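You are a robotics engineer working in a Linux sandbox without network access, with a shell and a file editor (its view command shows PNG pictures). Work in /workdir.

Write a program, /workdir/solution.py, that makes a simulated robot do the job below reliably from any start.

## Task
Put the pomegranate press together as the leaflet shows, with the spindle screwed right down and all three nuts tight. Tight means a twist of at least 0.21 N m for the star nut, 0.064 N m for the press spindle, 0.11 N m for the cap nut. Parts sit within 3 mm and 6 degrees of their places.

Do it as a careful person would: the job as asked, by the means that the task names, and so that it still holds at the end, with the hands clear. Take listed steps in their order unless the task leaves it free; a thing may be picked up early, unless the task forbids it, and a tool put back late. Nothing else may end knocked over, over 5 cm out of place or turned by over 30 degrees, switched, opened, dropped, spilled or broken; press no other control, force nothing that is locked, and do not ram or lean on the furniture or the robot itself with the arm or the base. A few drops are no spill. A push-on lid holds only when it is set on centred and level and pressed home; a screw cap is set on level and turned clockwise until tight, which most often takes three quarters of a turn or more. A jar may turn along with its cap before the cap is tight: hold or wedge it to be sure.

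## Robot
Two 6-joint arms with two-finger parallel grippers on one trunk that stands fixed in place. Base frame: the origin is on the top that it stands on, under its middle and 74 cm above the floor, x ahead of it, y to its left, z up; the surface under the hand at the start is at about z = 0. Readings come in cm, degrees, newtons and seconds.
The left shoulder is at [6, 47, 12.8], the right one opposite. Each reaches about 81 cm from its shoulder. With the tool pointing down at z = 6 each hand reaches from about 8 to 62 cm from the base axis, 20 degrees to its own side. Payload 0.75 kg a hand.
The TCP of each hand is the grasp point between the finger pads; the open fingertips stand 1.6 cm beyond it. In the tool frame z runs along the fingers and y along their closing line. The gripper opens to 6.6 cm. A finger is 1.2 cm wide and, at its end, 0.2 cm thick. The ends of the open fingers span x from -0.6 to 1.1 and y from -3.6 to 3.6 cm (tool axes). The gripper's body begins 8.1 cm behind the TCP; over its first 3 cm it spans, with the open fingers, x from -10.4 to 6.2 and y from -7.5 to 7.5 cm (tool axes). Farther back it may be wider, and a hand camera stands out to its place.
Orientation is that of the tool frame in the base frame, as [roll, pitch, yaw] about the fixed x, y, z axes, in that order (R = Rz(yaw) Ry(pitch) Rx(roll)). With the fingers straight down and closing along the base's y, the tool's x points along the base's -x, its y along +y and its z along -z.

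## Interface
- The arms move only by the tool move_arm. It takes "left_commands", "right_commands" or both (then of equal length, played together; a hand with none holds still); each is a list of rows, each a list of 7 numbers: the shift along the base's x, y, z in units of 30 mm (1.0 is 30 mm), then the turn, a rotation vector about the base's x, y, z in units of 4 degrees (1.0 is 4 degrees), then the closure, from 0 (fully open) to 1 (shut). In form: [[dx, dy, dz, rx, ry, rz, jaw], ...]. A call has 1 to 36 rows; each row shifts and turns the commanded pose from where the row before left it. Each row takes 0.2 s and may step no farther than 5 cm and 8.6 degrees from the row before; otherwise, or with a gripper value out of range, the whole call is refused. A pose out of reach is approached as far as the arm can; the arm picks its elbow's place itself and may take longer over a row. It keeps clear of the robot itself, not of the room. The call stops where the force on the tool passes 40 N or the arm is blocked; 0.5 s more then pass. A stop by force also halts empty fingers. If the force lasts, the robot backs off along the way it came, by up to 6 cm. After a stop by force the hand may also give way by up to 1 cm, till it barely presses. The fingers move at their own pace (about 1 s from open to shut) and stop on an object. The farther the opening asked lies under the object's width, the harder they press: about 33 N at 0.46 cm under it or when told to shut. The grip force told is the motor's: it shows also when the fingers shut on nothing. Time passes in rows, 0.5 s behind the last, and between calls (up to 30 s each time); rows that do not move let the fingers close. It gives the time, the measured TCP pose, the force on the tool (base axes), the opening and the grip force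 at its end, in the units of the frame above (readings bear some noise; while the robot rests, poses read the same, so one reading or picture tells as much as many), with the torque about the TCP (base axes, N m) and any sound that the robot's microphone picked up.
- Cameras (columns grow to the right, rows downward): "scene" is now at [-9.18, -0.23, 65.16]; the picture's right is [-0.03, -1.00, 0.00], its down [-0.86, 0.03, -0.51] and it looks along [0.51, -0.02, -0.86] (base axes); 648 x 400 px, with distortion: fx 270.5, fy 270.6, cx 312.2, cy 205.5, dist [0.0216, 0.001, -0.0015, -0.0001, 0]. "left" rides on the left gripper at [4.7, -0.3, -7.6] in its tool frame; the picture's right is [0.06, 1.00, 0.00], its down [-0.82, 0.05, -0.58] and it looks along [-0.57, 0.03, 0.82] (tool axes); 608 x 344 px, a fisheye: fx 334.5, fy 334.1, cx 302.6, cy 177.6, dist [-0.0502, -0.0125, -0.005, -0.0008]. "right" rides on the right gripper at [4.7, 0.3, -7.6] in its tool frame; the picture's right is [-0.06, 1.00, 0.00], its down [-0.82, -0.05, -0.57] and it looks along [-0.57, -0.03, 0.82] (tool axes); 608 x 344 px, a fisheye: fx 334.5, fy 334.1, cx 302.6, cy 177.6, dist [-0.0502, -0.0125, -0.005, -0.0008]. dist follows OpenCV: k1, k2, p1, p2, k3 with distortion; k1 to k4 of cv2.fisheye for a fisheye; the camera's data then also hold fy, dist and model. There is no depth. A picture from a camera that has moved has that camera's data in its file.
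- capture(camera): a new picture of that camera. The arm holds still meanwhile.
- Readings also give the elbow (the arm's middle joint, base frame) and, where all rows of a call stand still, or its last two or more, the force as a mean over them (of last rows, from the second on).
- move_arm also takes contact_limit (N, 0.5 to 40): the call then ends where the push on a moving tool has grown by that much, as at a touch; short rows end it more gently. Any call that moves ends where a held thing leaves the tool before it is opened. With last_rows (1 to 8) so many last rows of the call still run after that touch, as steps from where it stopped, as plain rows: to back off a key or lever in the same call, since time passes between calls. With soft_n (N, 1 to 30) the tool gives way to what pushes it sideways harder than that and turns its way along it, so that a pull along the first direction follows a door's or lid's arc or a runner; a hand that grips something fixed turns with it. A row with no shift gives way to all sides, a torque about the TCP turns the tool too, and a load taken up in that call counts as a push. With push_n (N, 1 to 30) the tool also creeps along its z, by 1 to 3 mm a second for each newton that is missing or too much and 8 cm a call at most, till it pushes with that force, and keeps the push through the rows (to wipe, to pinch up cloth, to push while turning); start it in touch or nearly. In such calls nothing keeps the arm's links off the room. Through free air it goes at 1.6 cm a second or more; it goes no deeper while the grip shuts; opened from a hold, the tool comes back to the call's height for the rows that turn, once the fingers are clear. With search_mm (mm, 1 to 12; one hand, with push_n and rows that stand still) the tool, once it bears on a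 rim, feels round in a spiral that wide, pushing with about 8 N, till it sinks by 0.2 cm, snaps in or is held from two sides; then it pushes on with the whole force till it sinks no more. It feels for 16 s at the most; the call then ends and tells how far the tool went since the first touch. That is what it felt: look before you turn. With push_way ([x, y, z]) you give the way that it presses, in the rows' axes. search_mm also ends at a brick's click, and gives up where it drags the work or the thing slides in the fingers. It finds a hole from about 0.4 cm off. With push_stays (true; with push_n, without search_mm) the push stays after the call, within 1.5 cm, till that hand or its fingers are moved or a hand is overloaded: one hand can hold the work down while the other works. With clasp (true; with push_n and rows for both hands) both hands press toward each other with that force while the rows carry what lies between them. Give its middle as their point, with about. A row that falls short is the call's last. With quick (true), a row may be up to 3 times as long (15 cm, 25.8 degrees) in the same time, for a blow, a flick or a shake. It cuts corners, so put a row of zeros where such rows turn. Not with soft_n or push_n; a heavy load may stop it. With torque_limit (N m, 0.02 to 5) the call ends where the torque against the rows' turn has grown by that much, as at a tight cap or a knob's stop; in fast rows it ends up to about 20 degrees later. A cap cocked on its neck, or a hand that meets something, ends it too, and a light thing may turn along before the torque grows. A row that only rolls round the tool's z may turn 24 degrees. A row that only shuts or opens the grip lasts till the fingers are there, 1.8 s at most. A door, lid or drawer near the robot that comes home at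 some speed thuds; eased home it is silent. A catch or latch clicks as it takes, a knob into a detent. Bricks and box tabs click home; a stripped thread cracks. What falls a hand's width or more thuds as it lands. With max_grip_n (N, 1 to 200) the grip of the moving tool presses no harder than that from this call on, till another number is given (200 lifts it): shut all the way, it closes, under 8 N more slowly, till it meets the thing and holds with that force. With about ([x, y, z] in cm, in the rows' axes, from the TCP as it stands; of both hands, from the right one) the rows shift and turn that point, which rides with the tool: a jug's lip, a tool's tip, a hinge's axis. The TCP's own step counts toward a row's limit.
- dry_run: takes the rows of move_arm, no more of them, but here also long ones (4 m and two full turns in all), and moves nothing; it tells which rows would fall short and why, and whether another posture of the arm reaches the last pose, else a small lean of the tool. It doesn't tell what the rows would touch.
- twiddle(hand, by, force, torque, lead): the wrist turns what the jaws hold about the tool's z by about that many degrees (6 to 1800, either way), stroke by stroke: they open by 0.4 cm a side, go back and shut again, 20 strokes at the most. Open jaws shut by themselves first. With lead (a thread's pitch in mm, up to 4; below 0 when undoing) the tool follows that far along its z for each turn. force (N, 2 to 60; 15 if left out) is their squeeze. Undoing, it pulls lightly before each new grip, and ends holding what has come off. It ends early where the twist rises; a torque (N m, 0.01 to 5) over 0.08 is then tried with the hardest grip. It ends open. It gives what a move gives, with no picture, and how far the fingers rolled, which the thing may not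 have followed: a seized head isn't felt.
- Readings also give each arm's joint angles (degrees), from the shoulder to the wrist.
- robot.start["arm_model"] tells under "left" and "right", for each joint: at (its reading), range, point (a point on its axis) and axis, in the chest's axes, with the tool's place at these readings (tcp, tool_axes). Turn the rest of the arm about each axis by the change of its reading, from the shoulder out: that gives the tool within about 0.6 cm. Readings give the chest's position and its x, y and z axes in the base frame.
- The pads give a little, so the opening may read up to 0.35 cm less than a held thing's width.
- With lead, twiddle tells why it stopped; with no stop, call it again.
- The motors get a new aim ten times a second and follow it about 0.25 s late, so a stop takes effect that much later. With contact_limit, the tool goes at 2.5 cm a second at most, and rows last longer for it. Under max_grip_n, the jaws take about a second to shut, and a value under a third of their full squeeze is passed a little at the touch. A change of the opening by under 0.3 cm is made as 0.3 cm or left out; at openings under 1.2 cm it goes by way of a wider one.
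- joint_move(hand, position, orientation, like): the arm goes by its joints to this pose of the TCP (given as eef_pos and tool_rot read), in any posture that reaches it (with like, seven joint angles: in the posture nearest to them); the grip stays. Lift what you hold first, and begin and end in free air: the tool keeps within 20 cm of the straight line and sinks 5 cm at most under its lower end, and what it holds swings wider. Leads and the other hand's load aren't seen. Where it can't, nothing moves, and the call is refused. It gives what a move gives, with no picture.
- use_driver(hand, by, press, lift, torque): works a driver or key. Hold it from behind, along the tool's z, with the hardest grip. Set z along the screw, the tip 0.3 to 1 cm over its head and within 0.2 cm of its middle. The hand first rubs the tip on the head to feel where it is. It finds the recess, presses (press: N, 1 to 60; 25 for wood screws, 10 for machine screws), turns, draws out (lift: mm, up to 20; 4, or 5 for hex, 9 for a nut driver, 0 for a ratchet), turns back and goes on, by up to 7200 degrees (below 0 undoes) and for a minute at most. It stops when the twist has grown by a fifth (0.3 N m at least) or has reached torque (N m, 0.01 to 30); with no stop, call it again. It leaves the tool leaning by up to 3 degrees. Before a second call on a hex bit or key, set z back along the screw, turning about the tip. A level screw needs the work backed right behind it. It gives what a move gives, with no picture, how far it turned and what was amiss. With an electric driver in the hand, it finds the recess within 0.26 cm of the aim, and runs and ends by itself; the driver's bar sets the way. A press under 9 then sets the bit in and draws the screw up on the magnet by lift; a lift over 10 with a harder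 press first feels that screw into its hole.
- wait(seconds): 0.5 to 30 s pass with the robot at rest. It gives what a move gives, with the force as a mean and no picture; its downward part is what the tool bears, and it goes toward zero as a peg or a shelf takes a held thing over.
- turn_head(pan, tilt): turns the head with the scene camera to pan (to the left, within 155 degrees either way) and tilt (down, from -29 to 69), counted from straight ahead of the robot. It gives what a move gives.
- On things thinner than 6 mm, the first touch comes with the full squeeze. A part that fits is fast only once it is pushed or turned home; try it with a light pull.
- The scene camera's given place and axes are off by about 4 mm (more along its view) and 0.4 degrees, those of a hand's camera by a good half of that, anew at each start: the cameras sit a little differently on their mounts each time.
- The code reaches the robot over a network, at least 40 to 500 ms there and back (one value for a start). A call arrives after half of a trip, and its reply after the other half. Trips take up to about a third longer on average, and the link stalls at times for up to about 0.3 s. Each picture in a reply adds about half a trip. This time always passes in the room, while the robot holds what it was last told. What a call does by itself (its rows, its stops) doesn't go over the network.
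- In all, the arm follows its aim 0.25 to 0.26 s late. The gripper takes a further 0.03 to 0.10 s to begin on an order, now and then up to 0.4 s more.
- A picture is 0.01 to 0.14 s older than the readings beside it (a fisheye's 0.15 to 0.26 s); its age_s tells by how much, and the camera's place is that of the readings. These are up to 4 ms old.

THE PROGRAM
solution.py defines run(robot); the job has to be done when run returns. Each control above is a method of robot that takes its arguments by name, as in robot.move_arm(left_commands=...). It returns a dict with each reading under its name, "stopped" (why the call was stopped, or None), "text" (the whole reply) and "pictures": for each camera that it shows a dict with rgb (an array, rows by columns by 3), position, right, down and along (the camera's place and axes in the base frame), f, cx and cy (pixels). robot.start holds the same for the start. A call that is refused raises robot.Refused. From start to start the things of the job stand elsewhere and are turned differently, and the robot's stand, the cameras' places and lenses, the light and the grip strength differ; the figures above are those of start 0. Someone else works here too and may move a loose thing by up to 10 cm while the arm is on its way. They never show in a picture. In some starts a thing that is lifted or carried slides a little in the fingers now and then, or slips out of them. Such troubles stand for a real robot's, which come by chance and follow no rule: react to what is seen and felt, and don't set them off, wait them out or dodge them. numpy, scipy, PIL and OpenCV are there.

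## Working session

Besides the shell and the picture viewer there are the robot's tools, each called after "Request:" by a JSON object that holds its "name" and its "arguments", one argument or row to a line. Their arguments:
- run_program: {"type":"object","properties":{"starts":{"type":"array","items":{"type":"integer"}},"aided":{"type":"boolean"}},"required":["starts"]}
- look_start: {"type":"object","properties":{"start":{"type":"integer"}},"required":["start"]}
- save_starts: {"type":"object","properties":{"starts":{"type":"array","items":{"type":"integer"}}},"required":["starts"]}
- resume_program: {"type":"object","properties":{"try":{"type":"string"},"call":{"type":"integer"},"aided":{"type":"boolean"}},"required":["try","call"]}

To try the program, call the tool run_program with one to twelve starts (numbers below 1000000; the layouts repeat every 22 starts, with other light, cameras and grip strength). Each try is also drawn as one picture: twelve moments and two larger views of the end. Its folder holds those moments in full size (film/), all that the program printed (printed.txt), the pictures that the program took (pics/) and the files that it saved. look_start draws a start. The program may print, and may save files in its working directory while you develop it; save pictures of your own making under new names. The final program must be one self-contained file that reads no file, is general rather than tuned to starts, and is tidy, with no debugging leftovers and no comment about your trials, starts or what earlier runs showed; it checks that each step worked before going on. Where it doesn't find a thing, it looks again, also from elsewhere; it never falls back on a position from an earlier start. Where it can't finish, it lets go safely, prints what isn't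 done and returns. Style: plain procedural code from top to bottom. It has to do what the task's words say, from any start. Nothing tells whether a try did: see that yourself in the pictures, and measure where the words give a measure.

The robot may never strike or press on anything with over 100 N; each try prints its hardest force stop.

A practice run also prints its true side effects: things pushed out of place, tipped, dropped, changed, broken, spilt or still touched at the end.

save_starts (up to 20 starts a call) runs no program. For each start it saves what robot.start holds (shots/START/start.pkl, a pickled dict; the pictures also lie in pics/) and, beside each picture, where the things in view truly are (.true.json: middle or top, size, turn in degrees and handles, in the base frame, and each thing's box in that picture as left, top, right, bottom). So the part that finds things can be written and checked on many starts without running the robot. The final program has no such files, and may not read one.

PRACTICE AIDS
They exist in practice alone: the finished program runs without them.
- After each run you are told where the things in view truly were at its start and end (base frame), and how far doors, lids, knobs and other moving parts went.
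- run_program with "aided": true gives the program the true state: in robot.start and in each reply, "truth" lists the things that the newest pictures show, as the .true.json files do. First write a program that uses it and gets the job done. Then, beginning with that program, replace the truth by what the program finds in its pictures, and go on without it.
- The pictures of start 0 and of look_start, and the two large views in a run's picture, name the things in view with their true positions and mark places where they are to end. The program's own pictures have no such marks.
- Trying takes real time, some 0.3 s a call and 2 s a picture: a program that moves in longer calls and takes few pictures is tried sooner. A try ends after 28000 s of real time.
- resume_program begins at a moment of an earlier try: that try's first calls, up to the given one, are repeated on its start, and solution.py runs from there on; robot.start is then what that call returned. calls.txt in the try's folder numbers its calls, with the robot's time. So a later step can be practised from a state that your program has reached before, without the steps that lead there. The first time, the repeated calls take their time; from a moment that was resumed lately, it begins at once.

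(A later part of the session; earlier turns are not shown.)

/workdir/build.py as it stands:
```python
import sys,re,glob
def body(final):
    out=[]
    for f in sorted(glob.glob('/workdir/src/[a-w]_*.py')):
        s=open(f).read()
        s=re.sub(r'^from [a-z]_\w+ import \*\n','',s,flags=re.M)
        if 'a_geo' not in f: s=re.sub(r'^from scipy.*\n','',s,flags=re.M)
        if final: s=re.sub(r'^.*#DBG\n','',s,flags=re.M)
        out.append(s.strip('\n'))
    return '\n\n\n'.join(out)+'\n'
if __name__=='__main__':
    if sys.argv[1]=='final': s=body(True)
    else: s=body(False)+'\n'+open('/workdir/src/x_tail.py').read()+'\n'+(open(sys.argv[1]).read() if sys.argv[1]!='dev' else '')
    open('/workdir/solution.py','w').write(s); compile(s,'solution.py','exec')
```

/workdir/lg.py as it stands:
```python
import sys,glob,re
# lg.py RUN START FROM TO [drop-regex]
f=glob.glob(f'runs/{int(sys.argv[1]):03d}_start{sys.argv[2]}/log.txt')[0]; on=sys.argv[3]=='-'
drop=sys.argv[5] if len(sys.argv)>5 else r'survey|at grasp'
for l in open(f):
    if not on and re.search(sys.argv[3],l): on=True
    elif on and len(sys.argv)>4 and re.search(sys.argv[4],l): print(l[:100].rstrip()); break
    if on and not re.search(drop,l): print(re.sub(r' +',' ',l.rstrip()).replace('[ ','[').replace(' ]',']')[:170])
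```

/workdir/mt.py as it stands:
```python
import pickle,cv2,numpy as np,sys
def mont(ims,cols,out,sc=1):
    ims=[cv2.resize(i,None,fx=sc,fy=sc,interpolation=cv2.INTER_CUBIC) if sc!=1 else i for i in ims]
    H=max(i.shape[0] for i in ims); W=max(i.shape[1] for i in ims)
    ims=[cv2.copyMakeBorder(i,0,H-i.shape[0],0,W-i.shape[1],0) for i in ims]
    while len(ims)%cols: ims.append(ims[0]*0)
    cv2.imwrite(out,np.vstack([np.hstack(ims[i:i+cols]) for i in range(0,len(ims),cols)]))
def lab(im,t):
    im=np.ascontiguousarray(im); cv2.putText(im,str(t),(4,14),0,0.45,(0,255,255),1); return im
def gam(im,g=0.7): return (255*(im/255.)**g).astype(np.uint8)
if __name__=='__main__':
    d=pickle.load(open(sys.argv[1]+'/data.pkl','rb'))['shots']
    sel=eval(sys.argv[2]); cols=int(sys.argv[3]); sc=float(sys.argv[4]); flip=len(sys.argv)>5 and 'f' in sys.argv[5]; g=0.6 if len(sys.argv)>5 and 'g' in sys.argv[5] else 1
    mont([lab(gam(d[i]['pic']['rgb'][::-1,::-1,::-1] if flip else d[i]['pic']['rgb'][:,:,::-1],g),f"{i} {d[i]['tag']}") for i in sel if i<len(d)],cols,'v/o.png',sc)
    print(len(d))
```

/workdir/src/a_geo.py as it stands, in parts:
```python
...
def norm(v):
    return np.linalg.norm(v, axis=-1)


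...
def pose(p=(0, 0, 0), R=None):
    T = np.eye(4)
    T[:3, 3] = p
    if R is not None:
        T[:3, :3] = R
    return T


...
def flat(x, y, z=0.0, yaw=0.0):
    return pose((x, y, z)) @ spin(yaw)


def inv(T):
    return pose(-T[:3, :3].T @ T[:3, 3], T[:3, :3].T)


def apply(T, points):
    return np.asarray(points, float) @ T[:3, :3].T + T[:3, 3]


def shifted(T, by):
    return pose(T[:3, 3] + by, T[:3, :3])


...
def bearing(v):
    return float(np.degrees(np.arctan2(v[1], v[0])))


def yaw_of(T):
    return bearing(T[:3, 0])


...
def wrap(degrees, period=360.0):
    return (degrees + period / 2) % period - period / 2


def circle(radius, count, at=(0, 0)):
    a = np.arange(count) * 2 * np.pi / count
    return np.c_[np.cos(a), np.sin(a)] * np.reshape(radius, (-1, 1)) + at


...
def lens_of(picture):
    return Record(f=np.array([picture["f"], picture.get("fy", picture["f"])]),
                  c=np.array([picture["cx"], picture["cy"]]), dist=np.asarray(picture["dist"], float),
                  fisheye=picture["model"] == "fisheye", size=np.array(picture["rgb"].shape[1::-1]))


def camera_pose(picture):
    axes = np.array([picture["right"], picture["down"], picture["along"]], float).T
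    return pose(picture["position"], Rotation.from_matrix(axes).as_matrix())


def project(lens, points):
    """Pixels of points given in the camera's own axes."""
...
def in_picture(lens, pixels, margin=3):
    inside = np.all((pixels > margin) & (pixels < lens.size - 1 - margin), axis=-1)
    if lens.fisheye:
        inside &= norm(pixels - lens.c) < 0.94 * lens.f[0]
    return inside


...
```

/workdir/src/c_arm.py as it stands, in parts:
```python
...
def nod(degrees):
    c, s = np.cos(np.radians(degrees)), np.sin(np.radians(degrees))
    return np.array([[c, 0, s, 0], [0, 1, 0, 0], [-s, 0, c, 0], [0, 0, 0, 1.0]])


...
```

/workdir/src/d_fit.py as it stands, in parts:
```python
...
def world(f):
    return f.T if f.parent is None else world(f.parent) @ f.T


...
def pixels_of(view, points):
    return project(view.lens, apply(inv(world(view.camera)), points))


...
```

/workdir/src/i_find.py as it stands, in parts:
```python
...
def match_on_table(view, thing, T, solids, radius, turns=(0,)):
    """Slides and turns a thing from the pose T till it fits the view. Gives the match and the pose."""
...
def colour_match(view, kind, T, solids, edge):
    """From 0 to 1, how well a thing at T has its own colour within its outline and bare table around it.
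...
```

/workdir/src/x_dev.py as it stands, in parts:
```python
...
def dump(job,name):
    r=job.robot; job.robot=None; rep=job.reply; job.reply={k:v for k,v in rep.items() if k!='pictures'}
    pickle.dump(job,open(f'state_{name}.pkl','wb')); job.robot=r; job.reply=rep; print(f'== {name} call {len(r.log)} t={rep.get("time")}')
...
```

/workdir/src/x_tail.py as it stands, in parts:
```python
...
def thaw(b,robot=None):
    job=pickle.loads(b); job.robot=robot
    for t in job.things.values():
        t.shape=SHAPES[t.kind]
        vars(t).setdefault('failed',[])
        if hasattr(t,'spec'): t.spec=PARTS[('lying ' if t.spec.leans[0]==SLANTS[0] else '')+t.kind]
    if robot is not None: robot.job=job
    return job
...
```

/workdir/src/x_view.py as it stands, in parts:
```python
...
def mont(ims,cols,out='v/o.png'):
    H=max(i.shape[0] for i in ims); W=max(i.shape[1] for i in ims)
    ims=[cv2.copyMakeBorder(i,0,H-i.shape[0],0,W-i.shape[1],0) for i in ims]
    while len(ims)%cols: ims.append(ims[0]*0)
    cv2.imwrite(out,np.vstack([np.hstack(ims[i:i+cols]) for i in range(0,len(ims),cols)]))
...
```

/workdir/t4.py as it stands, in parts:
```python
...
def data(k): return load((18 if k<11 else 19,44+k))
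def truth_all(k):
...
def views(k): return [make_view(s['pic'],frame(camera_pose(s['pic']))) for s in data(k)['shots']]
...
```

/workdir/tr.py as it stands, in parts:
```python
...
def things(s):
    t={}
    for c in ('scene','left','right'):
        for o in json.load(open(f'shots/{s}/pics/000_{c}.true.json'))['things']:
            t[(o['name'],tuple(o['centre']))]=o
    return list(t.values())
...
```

```bash
cd /workdir && cut -c1-200 runs/022_start83/log.txt | sed 's/  */ /g' | tail -48; python lg.py 21 81 '== star 2' 'zzz' | tail -70
```

```text
 !! 45 twiddle the jaws are shut, and hold nothing []
['fingers rolled: 0.0', 'strokes: 0', 'stopped: the jaws are shut, and hold nothing'] the jaws are shut, and hold nothing
 twiddled q6 111.9 gap 0.0 twist -0.03 [3.9, 5.2, 1.6] | true [-6.8 0. 18.4] tilt 0 yaw -153 base [ 35.5 -15. -90. ] t 1251.0
 seated 0.49 [ 0.04 -0.02 0.84] 0.1 | true [-6.8 0. 18.4] tilt 0 yaw -153 base [ 35.5 -15. -90. ]
== s1 call 49 shot 13 t=1255.4
 grasp -9
 handover right 1.24 [ 38.5 -31.5]
 look 0.5 0.93 [-0.11 -0.1 0.05] -15
 look 0.48 0.84 [-0.01 0.03 0. ] 0
 look 0.48 0.76 [ 0.01 -0. -0.03] 0
 at grasp [0.07 0.17 0.02] [ 0.18 -0. 0.05 -0.15 0.44 -0.04]
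 gap 3.0 20.9
 look 0.48 0.69 [-0.17 0.06 0.04] 0
 look 0.49 0.9 [-0.06 -0.05 0.04] 0
 look 0.42 0.77 [ 0.07 0.03 -0.03] 0
 at grasp [0.04 0.21 0.04] [ 0.14 -0.11 -0.03 0.04 0.4 -0. ]
 gap 3.0 20.3
 line up 0.49 0.44 [ 0.02 -0. 0.91 -0.2 0.66 0.01]
 est-true (mid) [0.14 0.09 0.08] tilt 0.3 0.0 yaw 
 down 0.45 0.12 0.87 [-0.04 0.14] [-5.2, -5.1, 8.6]
 lowered q6 -4.7 gap 3.0 twist -0.0 [-5.2, -5.1, 8.6] | true [ 6.8 0. 18.5] tilt 0 yaw 106 base [ 35.5 -15. -90. ] t 1354.2
 released q6 -4.7 gap 4.2 twist -0.01 [0.9, -0.8, -0.2] | true [ 6.8 0. 18.5] tilt 0 yaw 106 base [ 35.5 -15. -90. ] t 1358.2
 seen 0.44636294445374525 [0.08 0.03 0.85]
 centred q6 -5.0 gap 4.2 twist -0.03 [0.1, 0.5, 0.0] | true [ 6.8 0. 18.5] tilt 0 yaw 106 base [ 35.5 -15. -90. ] t 1368.4
 stroke 2.76 3.3 True q6 149.6 gap 2.76 twist 0.06 [-1.6, -1.1, -0.3] | true [ 6.8 0. 18.4] tilt 0 yaw 178 base [ 35.5 -15. -90. ] t 1379.0
 stroke 2.76 3.8 True q6 150.0 gap 2.76 twist 0.04 [1.0, 0.6, 1.6] | true [ 6.8 0. 18.3] tilt 0 yaw -122 base [ 35.5 -15. -90. ] t 1393.3
 stroke 2.79 3.2 True q6 149.9 gap 2.79 twist 0.03 [0.1, -0.1, 1.9] | true [ 6.8 0. 18.2] tilt 0 yaw -61 base [ 35.5 -15. -90. ] t 1407.3
 stroke 2.82 3.4 True q6 149.8 gap 2.82 twist 0.03 [-3.2, -1.9, 0.9] | true [ 6.8 0. 18.1] tilt 0 yaw 0 base [ 35.5 -15. -90. ] t 1419.7
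 stroke 2.88 2.6 True q6 149.8 gap 2.91 twist 0.05 [1.3, -0.1, -1.3] | true [ 6.8 0. 18. ] tilt 0 yaw 64 base [ 35.5 -15. -90. ] t 1432.1
 stroke 3.09 2.4 True q6 150.0 gap 3.06 twist 0.05 [2.2, 0.9, 2.5] | true [ 6.8 0. 17.9] tilt 0 yaw 152 base [ 35.5 -15. -90. ] t 1446.0
 stroke 3.03 1.4 True q6 150.0 gap 3.03 twist 0.03 [-1.5, -1.8, 0.7] | true [ 6.8 0. 17.8] tilt 0 yaw -147 base [ 35.5 -15. -90. ] t 1459.9
 stroke 3.03 3.0 False q6 99.4 gap 3.09 twist -0.06 [0.3, 0.9, -0.5] | true [ 6.8 0. 17.7] tilt 0 yaw 117 base [ 35.5 -15. -90. ] t 1472.9
 open q6 -29.8 gap 4.17 twist -0.06 [1.4, 0.5, 1.8] | true [ 6.8 0. 17.7] tilt 0 yaw 117 base [ 35.5 -15. -90. ] t 1479.5
 twists [0.14, 0.15, 0.23, 0.19]
 held q6 -19.1 gap 2.91 twist 0.19 [-1.4, 2.0, 1.3] | true [ 6.8 0. 17.7] tilt 0 yaw 106 base [ 35.5 -15. -90. ] t 1485.9
 open q6 -29.6 gap 4.2 twist -0.03 [-1.2, 0.5, 0.4] | true [ 6.8 0. 17.7] tilt 0 yaw 106 base [ 35.5 -15. -90. ] t 1488.6
 twists [0.14, 0.12, 0.18, 0.24, 0.24, 0.27, 0.29]
 held q6 -10.3 gap 2.91 twist 0.29 [-7.6, -1.9, -1.3] | true [ 6.8 0. 17.7] tilt 0 yaw 99 base [ 35.5 -15. -90. ] t 1497.6
 open q6 -28.6 gap 4.23 twist 0.02 [-1.7, -1.5, -1.8] | true [ 6.8 0. 17.7] tilt 0 yaw 99 base [ 35.5 -15. -90. ] t 1500.9
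 twists [0.06, 0.13, 0.13, 0.14, 0.19, 0.27, 0.29, 0.35, 0.36, 0.35]
 held q6 0.0 gap 2.94 twist 0.35 [-4.6, -2.0, -0.8] | true [ 6.8 0. 17.7] tilt 0 yaw 94 base [ 35.5 -15. -90. ] t 1512.8
 open q6 -29.5 gap 4.23 twist -0.01 [-0.6, 0.9, -0.2] | true [ 6.8 0. 17.7] tilt 0 yaw 94 base [ 35.5 -15. -90. ] t 1515.9
 twists [0.36, 0.36, 0.24, 0.29, 0.22, 0.37, 0.41, 0.15, 0.19, 0.12, 0.27, 0.17, 0.26]
 held q6 8.0 gap 2.82 twist 0.26 [-7.5, -3.3, 4.8] | true [ 6.76 -0.02 17.7 ] tilt 0 yaw 92 base [ 35.6 -15. -89. ] t 1530.5
 open q6 -29.9 gap 4.2 twist -0.01 [-0.9, -1.2, -1.1] | true [ 6.76 0.08 17.7 ] tilt 0 yaw 92 base [ 35.6 -15. -89. ] t 1533.9
 twists [0.26, 0.25, 0.27, 0.28, 0.36, 0.28, 0.37, 0.2, 0.4, 0.12, 0.13, 0.22, 0.27, 0.29, 0.18, -0.06]
 held q6 17.7 gap 2.04 twist -0.06 [-6.4, -5.4, 0.7] | true [ 6.79 0.01 17.7 ] tilt 0 yaw 90 base [ 36.2 -15.1 -84. ] t 1551.1
 open q6 17.8 gap 4.23 twist 0.0 [-0.8, -1.2, -1.0] | true [ 6.78 -0.09 17.7 ] tilt 0 yaw 90 base [ 36.3 -15.1 -84. ] t 1552.9
== star 2 call 678 shot 128 t=1483.3
 grasp 2.97
 look 0.3 0.61 [0.09 0.32 0.] 1
 look 0.25 0.66 [0.04 -0.06 -0.04] 6
 look 0.22 0.62 [0.01 -0.04 -0.04] -1
 gap 2.48 33.4
 line up 0.28 0.3 [0.15 0.01 0.53 0.77 -1.09 0.85]
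 est-true (mid) [0.08 0.02 0.25] tilt 0.7 1.0 yaw
 wiggled 0.28
 wiggled 0.25
 first stroke 0.16 0.014910216758207182 [1.6, 4.4, 21.0]
Trouble: the spindle does not take the thread.
 grasp 2.97
 look 0.15 0.45 [-1.63 0.88 0.01] -5
Trouble: the spindle is not where it was seen.
 sweep ['spindle'] {}
 sweep ['spindle'] {}
 sweep ['spindle'] {}
 sweep ['spindle'] {}
 sweep ['spindle'] {'spindle': 0.28}
 grasp 1.44
 look 0.16 0.32 [-1.69 0.18 -0.] 8
Trouble: the spindle is not where it was seen.
 sweep ['spindle'] {}
 sweep ['spindle'] {'spindle': 0.14}
 grasp -9
 handover left -9 None
Trouble: the spindle can't be taken.
 grasp -9
 handover left -9 None
Trouble: the spindle can't be taken.
 grasp -9
 handover left -9 None
Trouble: the spindle can't be taken.
Not fitted: spindle, grip, cap.
```

```bash
cd /workdir && grep -l keying runs/*/log.txt; for f in $(grep -l keying runs/*/log.txt); do echo $f; sed -n '/== spindle/,/== grip\|Trouble/p' $f | sed 's/  */ /g' | cut -c1-170 | head -40; done | head -120; for s in 66 68 70 73 75 76 81 83; do tail -1 runs/021_start$s/log.txt | cut -c1-100; done
```

```text
runs/021_start76/log.txt
runs/021_start76/log.txt
== spindle call 779 shot 134 t=1721.9
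 grasp 3.0
 look 0.25 0.93 [ 0.15 -0.15 0.23] 34
 look 0.27 0.89 [-0.05 0.06 0.18] 1
 look 0.29 0.76 [-0.05 0.06 -0.03] 0
 at grasp [ 0.02 0.1 -0.13] [ 0.05 0.05 0.06 0.07 -0.19 -0.02]
 gap 5.54 18.2
 line up 0.34 0.38 [ 0.29 -0. 1.23 0.25 0.39 -0.24]
 est-true (mid) [0.44 0.06 0.33] tilt 0.3 0.0 yaw 
 down 1.7 0.13 2.52 [ 0.09 -0.14] [-1.7, 0.6, 10.1]
 down 1.7 0.22 1.69 [-0.25 0.16] [-2.6, -8.7, -1.7]
 down 1.05 0 1.66 [-0.26 0.19] [6.1, 8.6, 8.7]
 down 1.05 0.22 1.56 [-0.28 0.11] [1.1, -1.6, 9.9]
 down 1.05 0.35 1.47 [-0.27 0.1 ] [0.7, -2.9, 10.2]
 keying 1.43 0.2 -0.01
 keying 1.4 0.2 0.05
 keying 1.37 0.2 0.04
 keying 1.36 0.1 0.0
 keying 1.3 0.1 0.01
 keying 1.04 -0.2 0.07
 keying 0.96 -1.7 0.46
 keying 0.83 -1.3 0.37
 down -0.3 0.0 0.77 [-0.22 0.02] [6.6, 8.6, 9.3]
 down -0.3 0.22 0.17 [-0.24 -0.01] [-0.2, -3.2, 10.5]
 seated 0.3 [-0.03 -0.04 0.34] 1.4 | true [-0.13 0.05 19.8 ] tilt 0 yaw -31 base [ 24.1 -8.8 -70. ]
== grip call 820 shot 140 t=1872.4
Not fitted: spindle, grip, cap.
Not fitted: spindle, grip, cap.
Not fitted: star 2, spindle, grip, cap.
Not fitted: grip, cap.
Not fitted: spindle, grip, cap.
The press is put together.
Not fitted: spindle, grip, cap.
Not fitted: grip, cap.
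```

```bash
cd /workdir && grep -h seated runs/021*/log.txt | sed 's/  */ /g;s/\[ /[/g' | cut -d'|' -f1 > /tmp/s.txt; python - <<'E'
import glob,re,collections
import numpy as np
D=collections.defaultdict(list)
for f in sorted(glob.glob('/workdir/runs/02[01]*/log.txt')):
    last=None
    for l in open(f):
        if l.startswith('  seated'): last=l
        if l.startswith('==') and last:
            n=l.split()[1]; x=[float(a) for a in re.findall(r'-?\d+\.?\d*',last.split('|')[0])]; D[n].append(x); last=None
for n,v in D.items():
    v=np.array(v); print(n,'match',np.sort(v[:,0])[[0,1,len(v)//2,-1]] if len(v)>1 else v[:,0],'xy max',np.hypot(v[:,1],v[:,2]).max().round(2),'z',v[:,3].min(),v[:,3].max(),'tilt',v[:,4].max())
E
```

```text
cup match [0.27 0.34 0.43 0.48] xy max 0.14 z 0.0 0.26 tilt 0.6
catcher match [0.41 0.42 0.47 0.53] xy max 0.3 z 0.01 0.3 tilt 1.3
pan match [0.34 0.39 0.49 0.56] xy max 0.25 z -0.13 0.01 tilt 1.0
disc match [0.32 0.32 0.39 0.45] xy max 0.08 z -0.1 0.05 tilt 0.7
basket match [0.27 0.34 0.5  0.57] xy max 0.33 z -0.12 0.26 tilt 0.7
plunger match [0.19 0.19 0.24 0.31] xy max 0.17 z -0.43 0.13 tilt 1.1
tube match [0.38 0.39 0.45 0.57] xy max 0.22 z -0.05 0.17 tilt 1.1
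bar match [0.47 0.48 0.49 0.53] xy max 0.16 z 0.02 0.27 tilt 0.7
washer match [0.13 0.28 0.37 0.49] xy max 0.11 z -0.11 0.26 tilt 0.2
star match [0.09 0.14 0.37 0.5 ] xy max 0.25 z -2.62 0.37 tilt 0.5
stood match [0.26 0.28 0.28 0.28] xy max 0.13 z -0.17 0.3 tilt 1.0
spindle match [0.24 0.28 0.28 0.32] xy max 0.08 z -0.08 0.28 tilt 1.1
grip match [0.3] xy max 0.05 z 0.34 0.34 tilt 1.4
cap match [0.36] xy max 0.09 z 0.34 0.34 tilt 0.5
```

```bash
cd /workdir && cat top.py | head -30; cat > z3.py <<'E'
exec(open('rp.py').read())
import t4
for k in range(22):
    job=thaw(open(f'v/job{k}.pkl','rb').read()); T=t4.truth_all(k); sh=(T['base']-job.things['base'].T)[:3,3]*(1,1,0)
    o=[o for o in t4.tr.things(k)+[o for s in t4.data(k)['shots'] for o in s['truth']] if o['name']=='press spindle'][0]
    R=shifted(job.things['rack'].T,sh)
    print(k,np.round(o['centre'],1),'tilt',o['tilt'],'yaw',o['yaw'],'| in rack',apply(inv(R),o['centre']).round(1),'dir',round(wrap(o['yaw']-90-yaw_of(R))))
E
python z3.py
```

```text
from ghost import *
def G(k,n): return thaw(open(f'v/g{k}_{n}.pkl','rb').read())
def top(job,tag='',hands=(),S=5):
    im=np.full((int(85*S),int(125*S),3),255,np.uint8); px=lambda p:(int((50-p[1])*S),int((77-p[0])*S))
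    posts=[(p,(200,200,200)) for p in ROBOT_POSTS]+[(p,(0,160,255)) for p in job.clutter]+[(p,(0,0,255) if t is getattr(job,'cur',None) else (255,0,0) if t.parent is None else (0,140,0)) for t in job.things.values() if t.seen for p in posts_of(t)]
    for p,c in sorted(posts,key=lambda a:a[0][3]): cv2.circle(im,px(p),max(1,int(p[2]*S)),c,1 if p[3]<8 else 2)
    for t in job.things.values():
        if t.seen and t.parent is None and t.kind not in('washer',): cv2.putText(im,t.name[:6],px(world(t)[:3,3]),0,.35,(0,0,0),1)
    for T in hands:
        for b in apply(T,hand_balls(4)[:,:3]): cv2.circle(im,px(b),1,(255,0,255),-1)
    cv2.line(im,px((0,job.edge)),px((75,job.edge)),(0,0,0)); cv2.putText(im,str(tag),(4,16),0,.6,(0,0,0),1); return im
if __name__=='__main__':
    L=eval(sys.argv[1]); ims=[top(G(*a),a,S=4) for a in L]
    while len(ims)%3: ims.append(ims[0]*0)
    cv2.imwrite('v/o.png',np.vstack([np.hstack(ims[i:i+3]) for i in range(0,len(ims),3)]))
0 [ 45.8 -38.2   1.3] tilt 90 yaw 1.0 | in rack [3.3 4.5 1.3] dir 1
1 [ 50.5 -45.6   1.4] tilt 92 yaw 2.0 | in rack [7.8 4.2 1.4] dir -2
2 [ 49.2 -46.9   1.3] tilt 90 yaw -19.0 | in rack [-8.2  7.7  1.3] dir -19
3 [ 63.5 -28.9   1.3] tilt 90 yaw 54.0 | in rack [-11.1  17.3   1.3] dir 54
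4 [ 56.6 -45.1   1.3] tilt 90 yaw -55.0 | in rack [5.4 9.9 1.3] dir -55
5 [ 53.  -31.6   1.3] tilt 90 yaw 144.0 | in rack [ 0.2 -5.2  1.3] dir 165
6 [ 54.9 -39.5   1.3] tilt 90 yaw -81.0 | in rack [-5.6  8.1  1.3] dir -81
7 [ 55.7 -35.4   1.3] tilt 90 yaw -59.0 | in rack [-4.5  9.2  1.3] dir -59
8 [ 49.9 -35.1   1.3] tilt 90 yaw -173.0 | in rack [0.2 8.7 1.3] dir -173
9 [ 50.7 -41.    2.1] tilt 90 yaw -94.0 | in rack [-0.5  2.3  2.1] dir -95
10 [ 46.5 -40.    4.9] tilt 0 yaw -90.0 | in rack [-0.1  0.1  4.9] dir -89
11 [ 65.3 -25.8   1.3] tilt 90 yaw 54.0 | in rack [-15.4  17.4   1.3] dir 55
12 [ 44.6 -34.9   2.1] tilt 90 yaw 152.0 | in rack [-0.9  2.5  2.1] dir 151
13 [ 60.7 -38.1   1.3] tilt 90 yaw 119.0 | in rack [ 2.2 13.8  1.3] dir 120
14 [ 52.3 -35.4   1.3] tilt 90 yaw 46.0 | in rack [-4.5  5.7  1.3] dir 46
15 [ 41.4 -35.    4.9] tilt 0 yaw -90.0 | in rack [ 0.1 -0.1  4.9] dir -90
16 [ 52.9 -29.9   1.3] tilt 92 yaw -44.0 | in rack [1.9 4.2 1.3] dir -44
17 [ 49.6 -40.7   4.9] tilt 0 yaw -96.0 | in rack [-0.   0.1  4.9] dir -90
18 [ 61.  -32.8   1.3] tilt 90 yaw -10.0 | in rack [-2.1 14.7  1.3] dir -10
19 [ 47.6 -29.8   1.3] tilt 90 yaw -119.0 | in rack [-5.   5.8  1.3] dir -120
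20 [ 60.  -32.7   1.3] tilt 90 yaw -177.0 | in rack [-2.6 13.6  1.3] dir -176
21 [ 49.2 -46.8   1.3] tilt 90 yaw 93.0 | in rack [6.8 7.7 1.3] dir 93
```

```bash
cd /workdir && sed -n 1,25p t4.py | cut -c1-220; cat > z4.py <<'E'
exec(open('rp.py').read())
import t4
ims=[]
for k in (0,1,9,12,16,5):
    best=None
    for s in t4.data(k)['shots']:
        for o in s['truth']:
            if o['name']=='press spindle':
                p=s['pic'] if 'pic' in s else s
                L=lens_of({**p,'rgb':cv2.imdecode(p['rgb'],1) if p['rgb'].ndim<3 else p['rgb']}); C=camera_pose(p); d=norm(np.array(o['centre'])-C[:3,3])
                px=project(L,apply(inv(C),o['centre']))
                if in_picture(L,px,30) and (best is None or d/L.f[0]<best[0]): best=(d/L.f[0],p,px)
    d,p,px=best; rgb=cv2.imdecode(p['rgb'],1) if p['rgb'].ndim<3 else p['rgb']
    r=int(9/d); im=cv2.getRectSubPix(np.ascontiguousarray(rgb[:,:,::-1]),(2*r,2*r),tuple(map(float,px))); im=cv2.resize(im,(360,360),interpolation=cv2.INTER_CUBIC)
    cv2.putText(im,str(k),(4,16),0,.6,(0,255,255),1); ims.append(im)
mont(ims,3,'v/o.png')
E
python z4.py
```

```text
from rp import *
import rp,tr,time,sys

def data(k): return load((18 if k<11 else 19,44+k))
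def truth_all(k):
    d=data(k); objs={}
    for o in tr.things(k)+[o for s in d['shots'] for o in s['truth']]: objs[(o['name'],tuple(np.round(np.array(o['centre'])/1.5)))]=o
    L=[]
    for o in objs.values():
        if not any(o['name']==p['name'] and norm(np.array(o['centre'])-p['centre'])<1 for p in L): L.append(o)
    T=truth_things(L)
    a,b=T['tube 1'],T['tube 2']
    if (b-a)[:3,3]@a[:3,0]<0: a=b
    T['rack']=flat(*a[:2,3],0,yaw_of(a))@pose((10.5,0,0))
    for o in L:
        if o['name']=='press spindle': T['spindle']=pose(o['centre'])
    return T
def views(k): return [make_view(s['pic'],frame(camera_pose(s['pic']))) for s in data(k)['shots']]
def offline(k,i=0):
    d=pickle.load(open(f'shots/{k}/start.pkl','rb')); v=views(k)[i]
    job=new_job(Record(start=d)); last=data(k)['log'][-2][2]
    for h,a in job.arms.items(): a.q=inverse(h,read_pose(last,h)); a.hand.T=hand_pose(a)
    survey(job,v); return job,v
if __name__=='__main__':
  t0=time.time(); ims=[]
```

View /workdir/v/o.png

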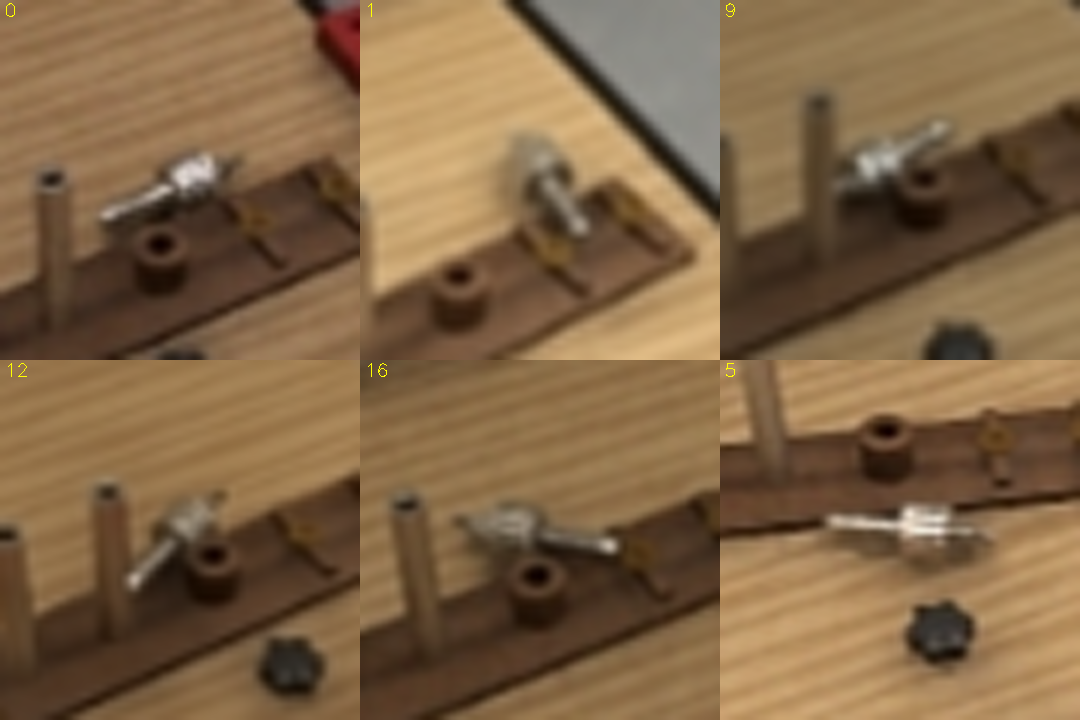

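```bash
cd /workdir && cat > z4.py <<'E'
exec(open('rp.py').read())
import t4
ims=[]; out={}
for k in range(22):
    c=t4.truth_all(k)['spindle'][:3,3]
    if c[2]>4: out[k]=flat(*c[:2],.8); continue
    V=[v for v in t4.views(k) if in_picture(v.lens,pixels_of(v,c),20)]
    V=sorted(V,key=lambda v:norm(c-world(v.camera)[:3,3])/v.lens.f[0])[:3]
    job=thaw(open(f'v/job{k}.pkl','rb').read()); th=job.things['spindle']
    res=[]
    for d in range(0,360,10):
        T=flat(*c,d)@nod(90)@pose((0,0,-4.1)); r=[match_on_table(v,th,T,[],.8) for v in V]
        res.append((sum(m*colour_match(v,'spindle',X,[],-90) for (m,X),v in zip(r,V)),bearing(r[0][1][:2,2]),r[0][1]))
    s,d,X=max(res,key=lambda r:r[0]); out[k]=flat(*c,d)@nod(90)@pose((0,0,-4.1))
    v=V[0]; px=pixels_of(v,c); r=int(7*v.lens.f[0]/norm(c-world(v.camera)[:3,3])); im=cv2.resize(cv2.getRectSubPix(v.rgb[:,:,::-1].astype(np.uint8),(2*r,2*r),tuple(map(float,px))),(200,200),interpolation=cv2.INTER_CUBIC)
    a,b=[tuple(((p-px)*100/r+100).astype(int)) for p in pixels_of(v,apply(X,[(0,0,0),(0,0,8.2)]))]; cv2.circle(im,a,3,(0,255,0)); cv2.circle(im,b,3,(255,0,255))
    cv2.putText(im,f'{k} {d:.0f}',(4,16),0,.6,(0,255,255),1); ims.append(im)
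pickle.dump(out,open('v/spindles.pkl','wb')); mont(ims,7,'v/o.png')
E
time python z4.py
```

```text
real	1m37.350s
user	1m30.716s
sys	0m6.255s
```

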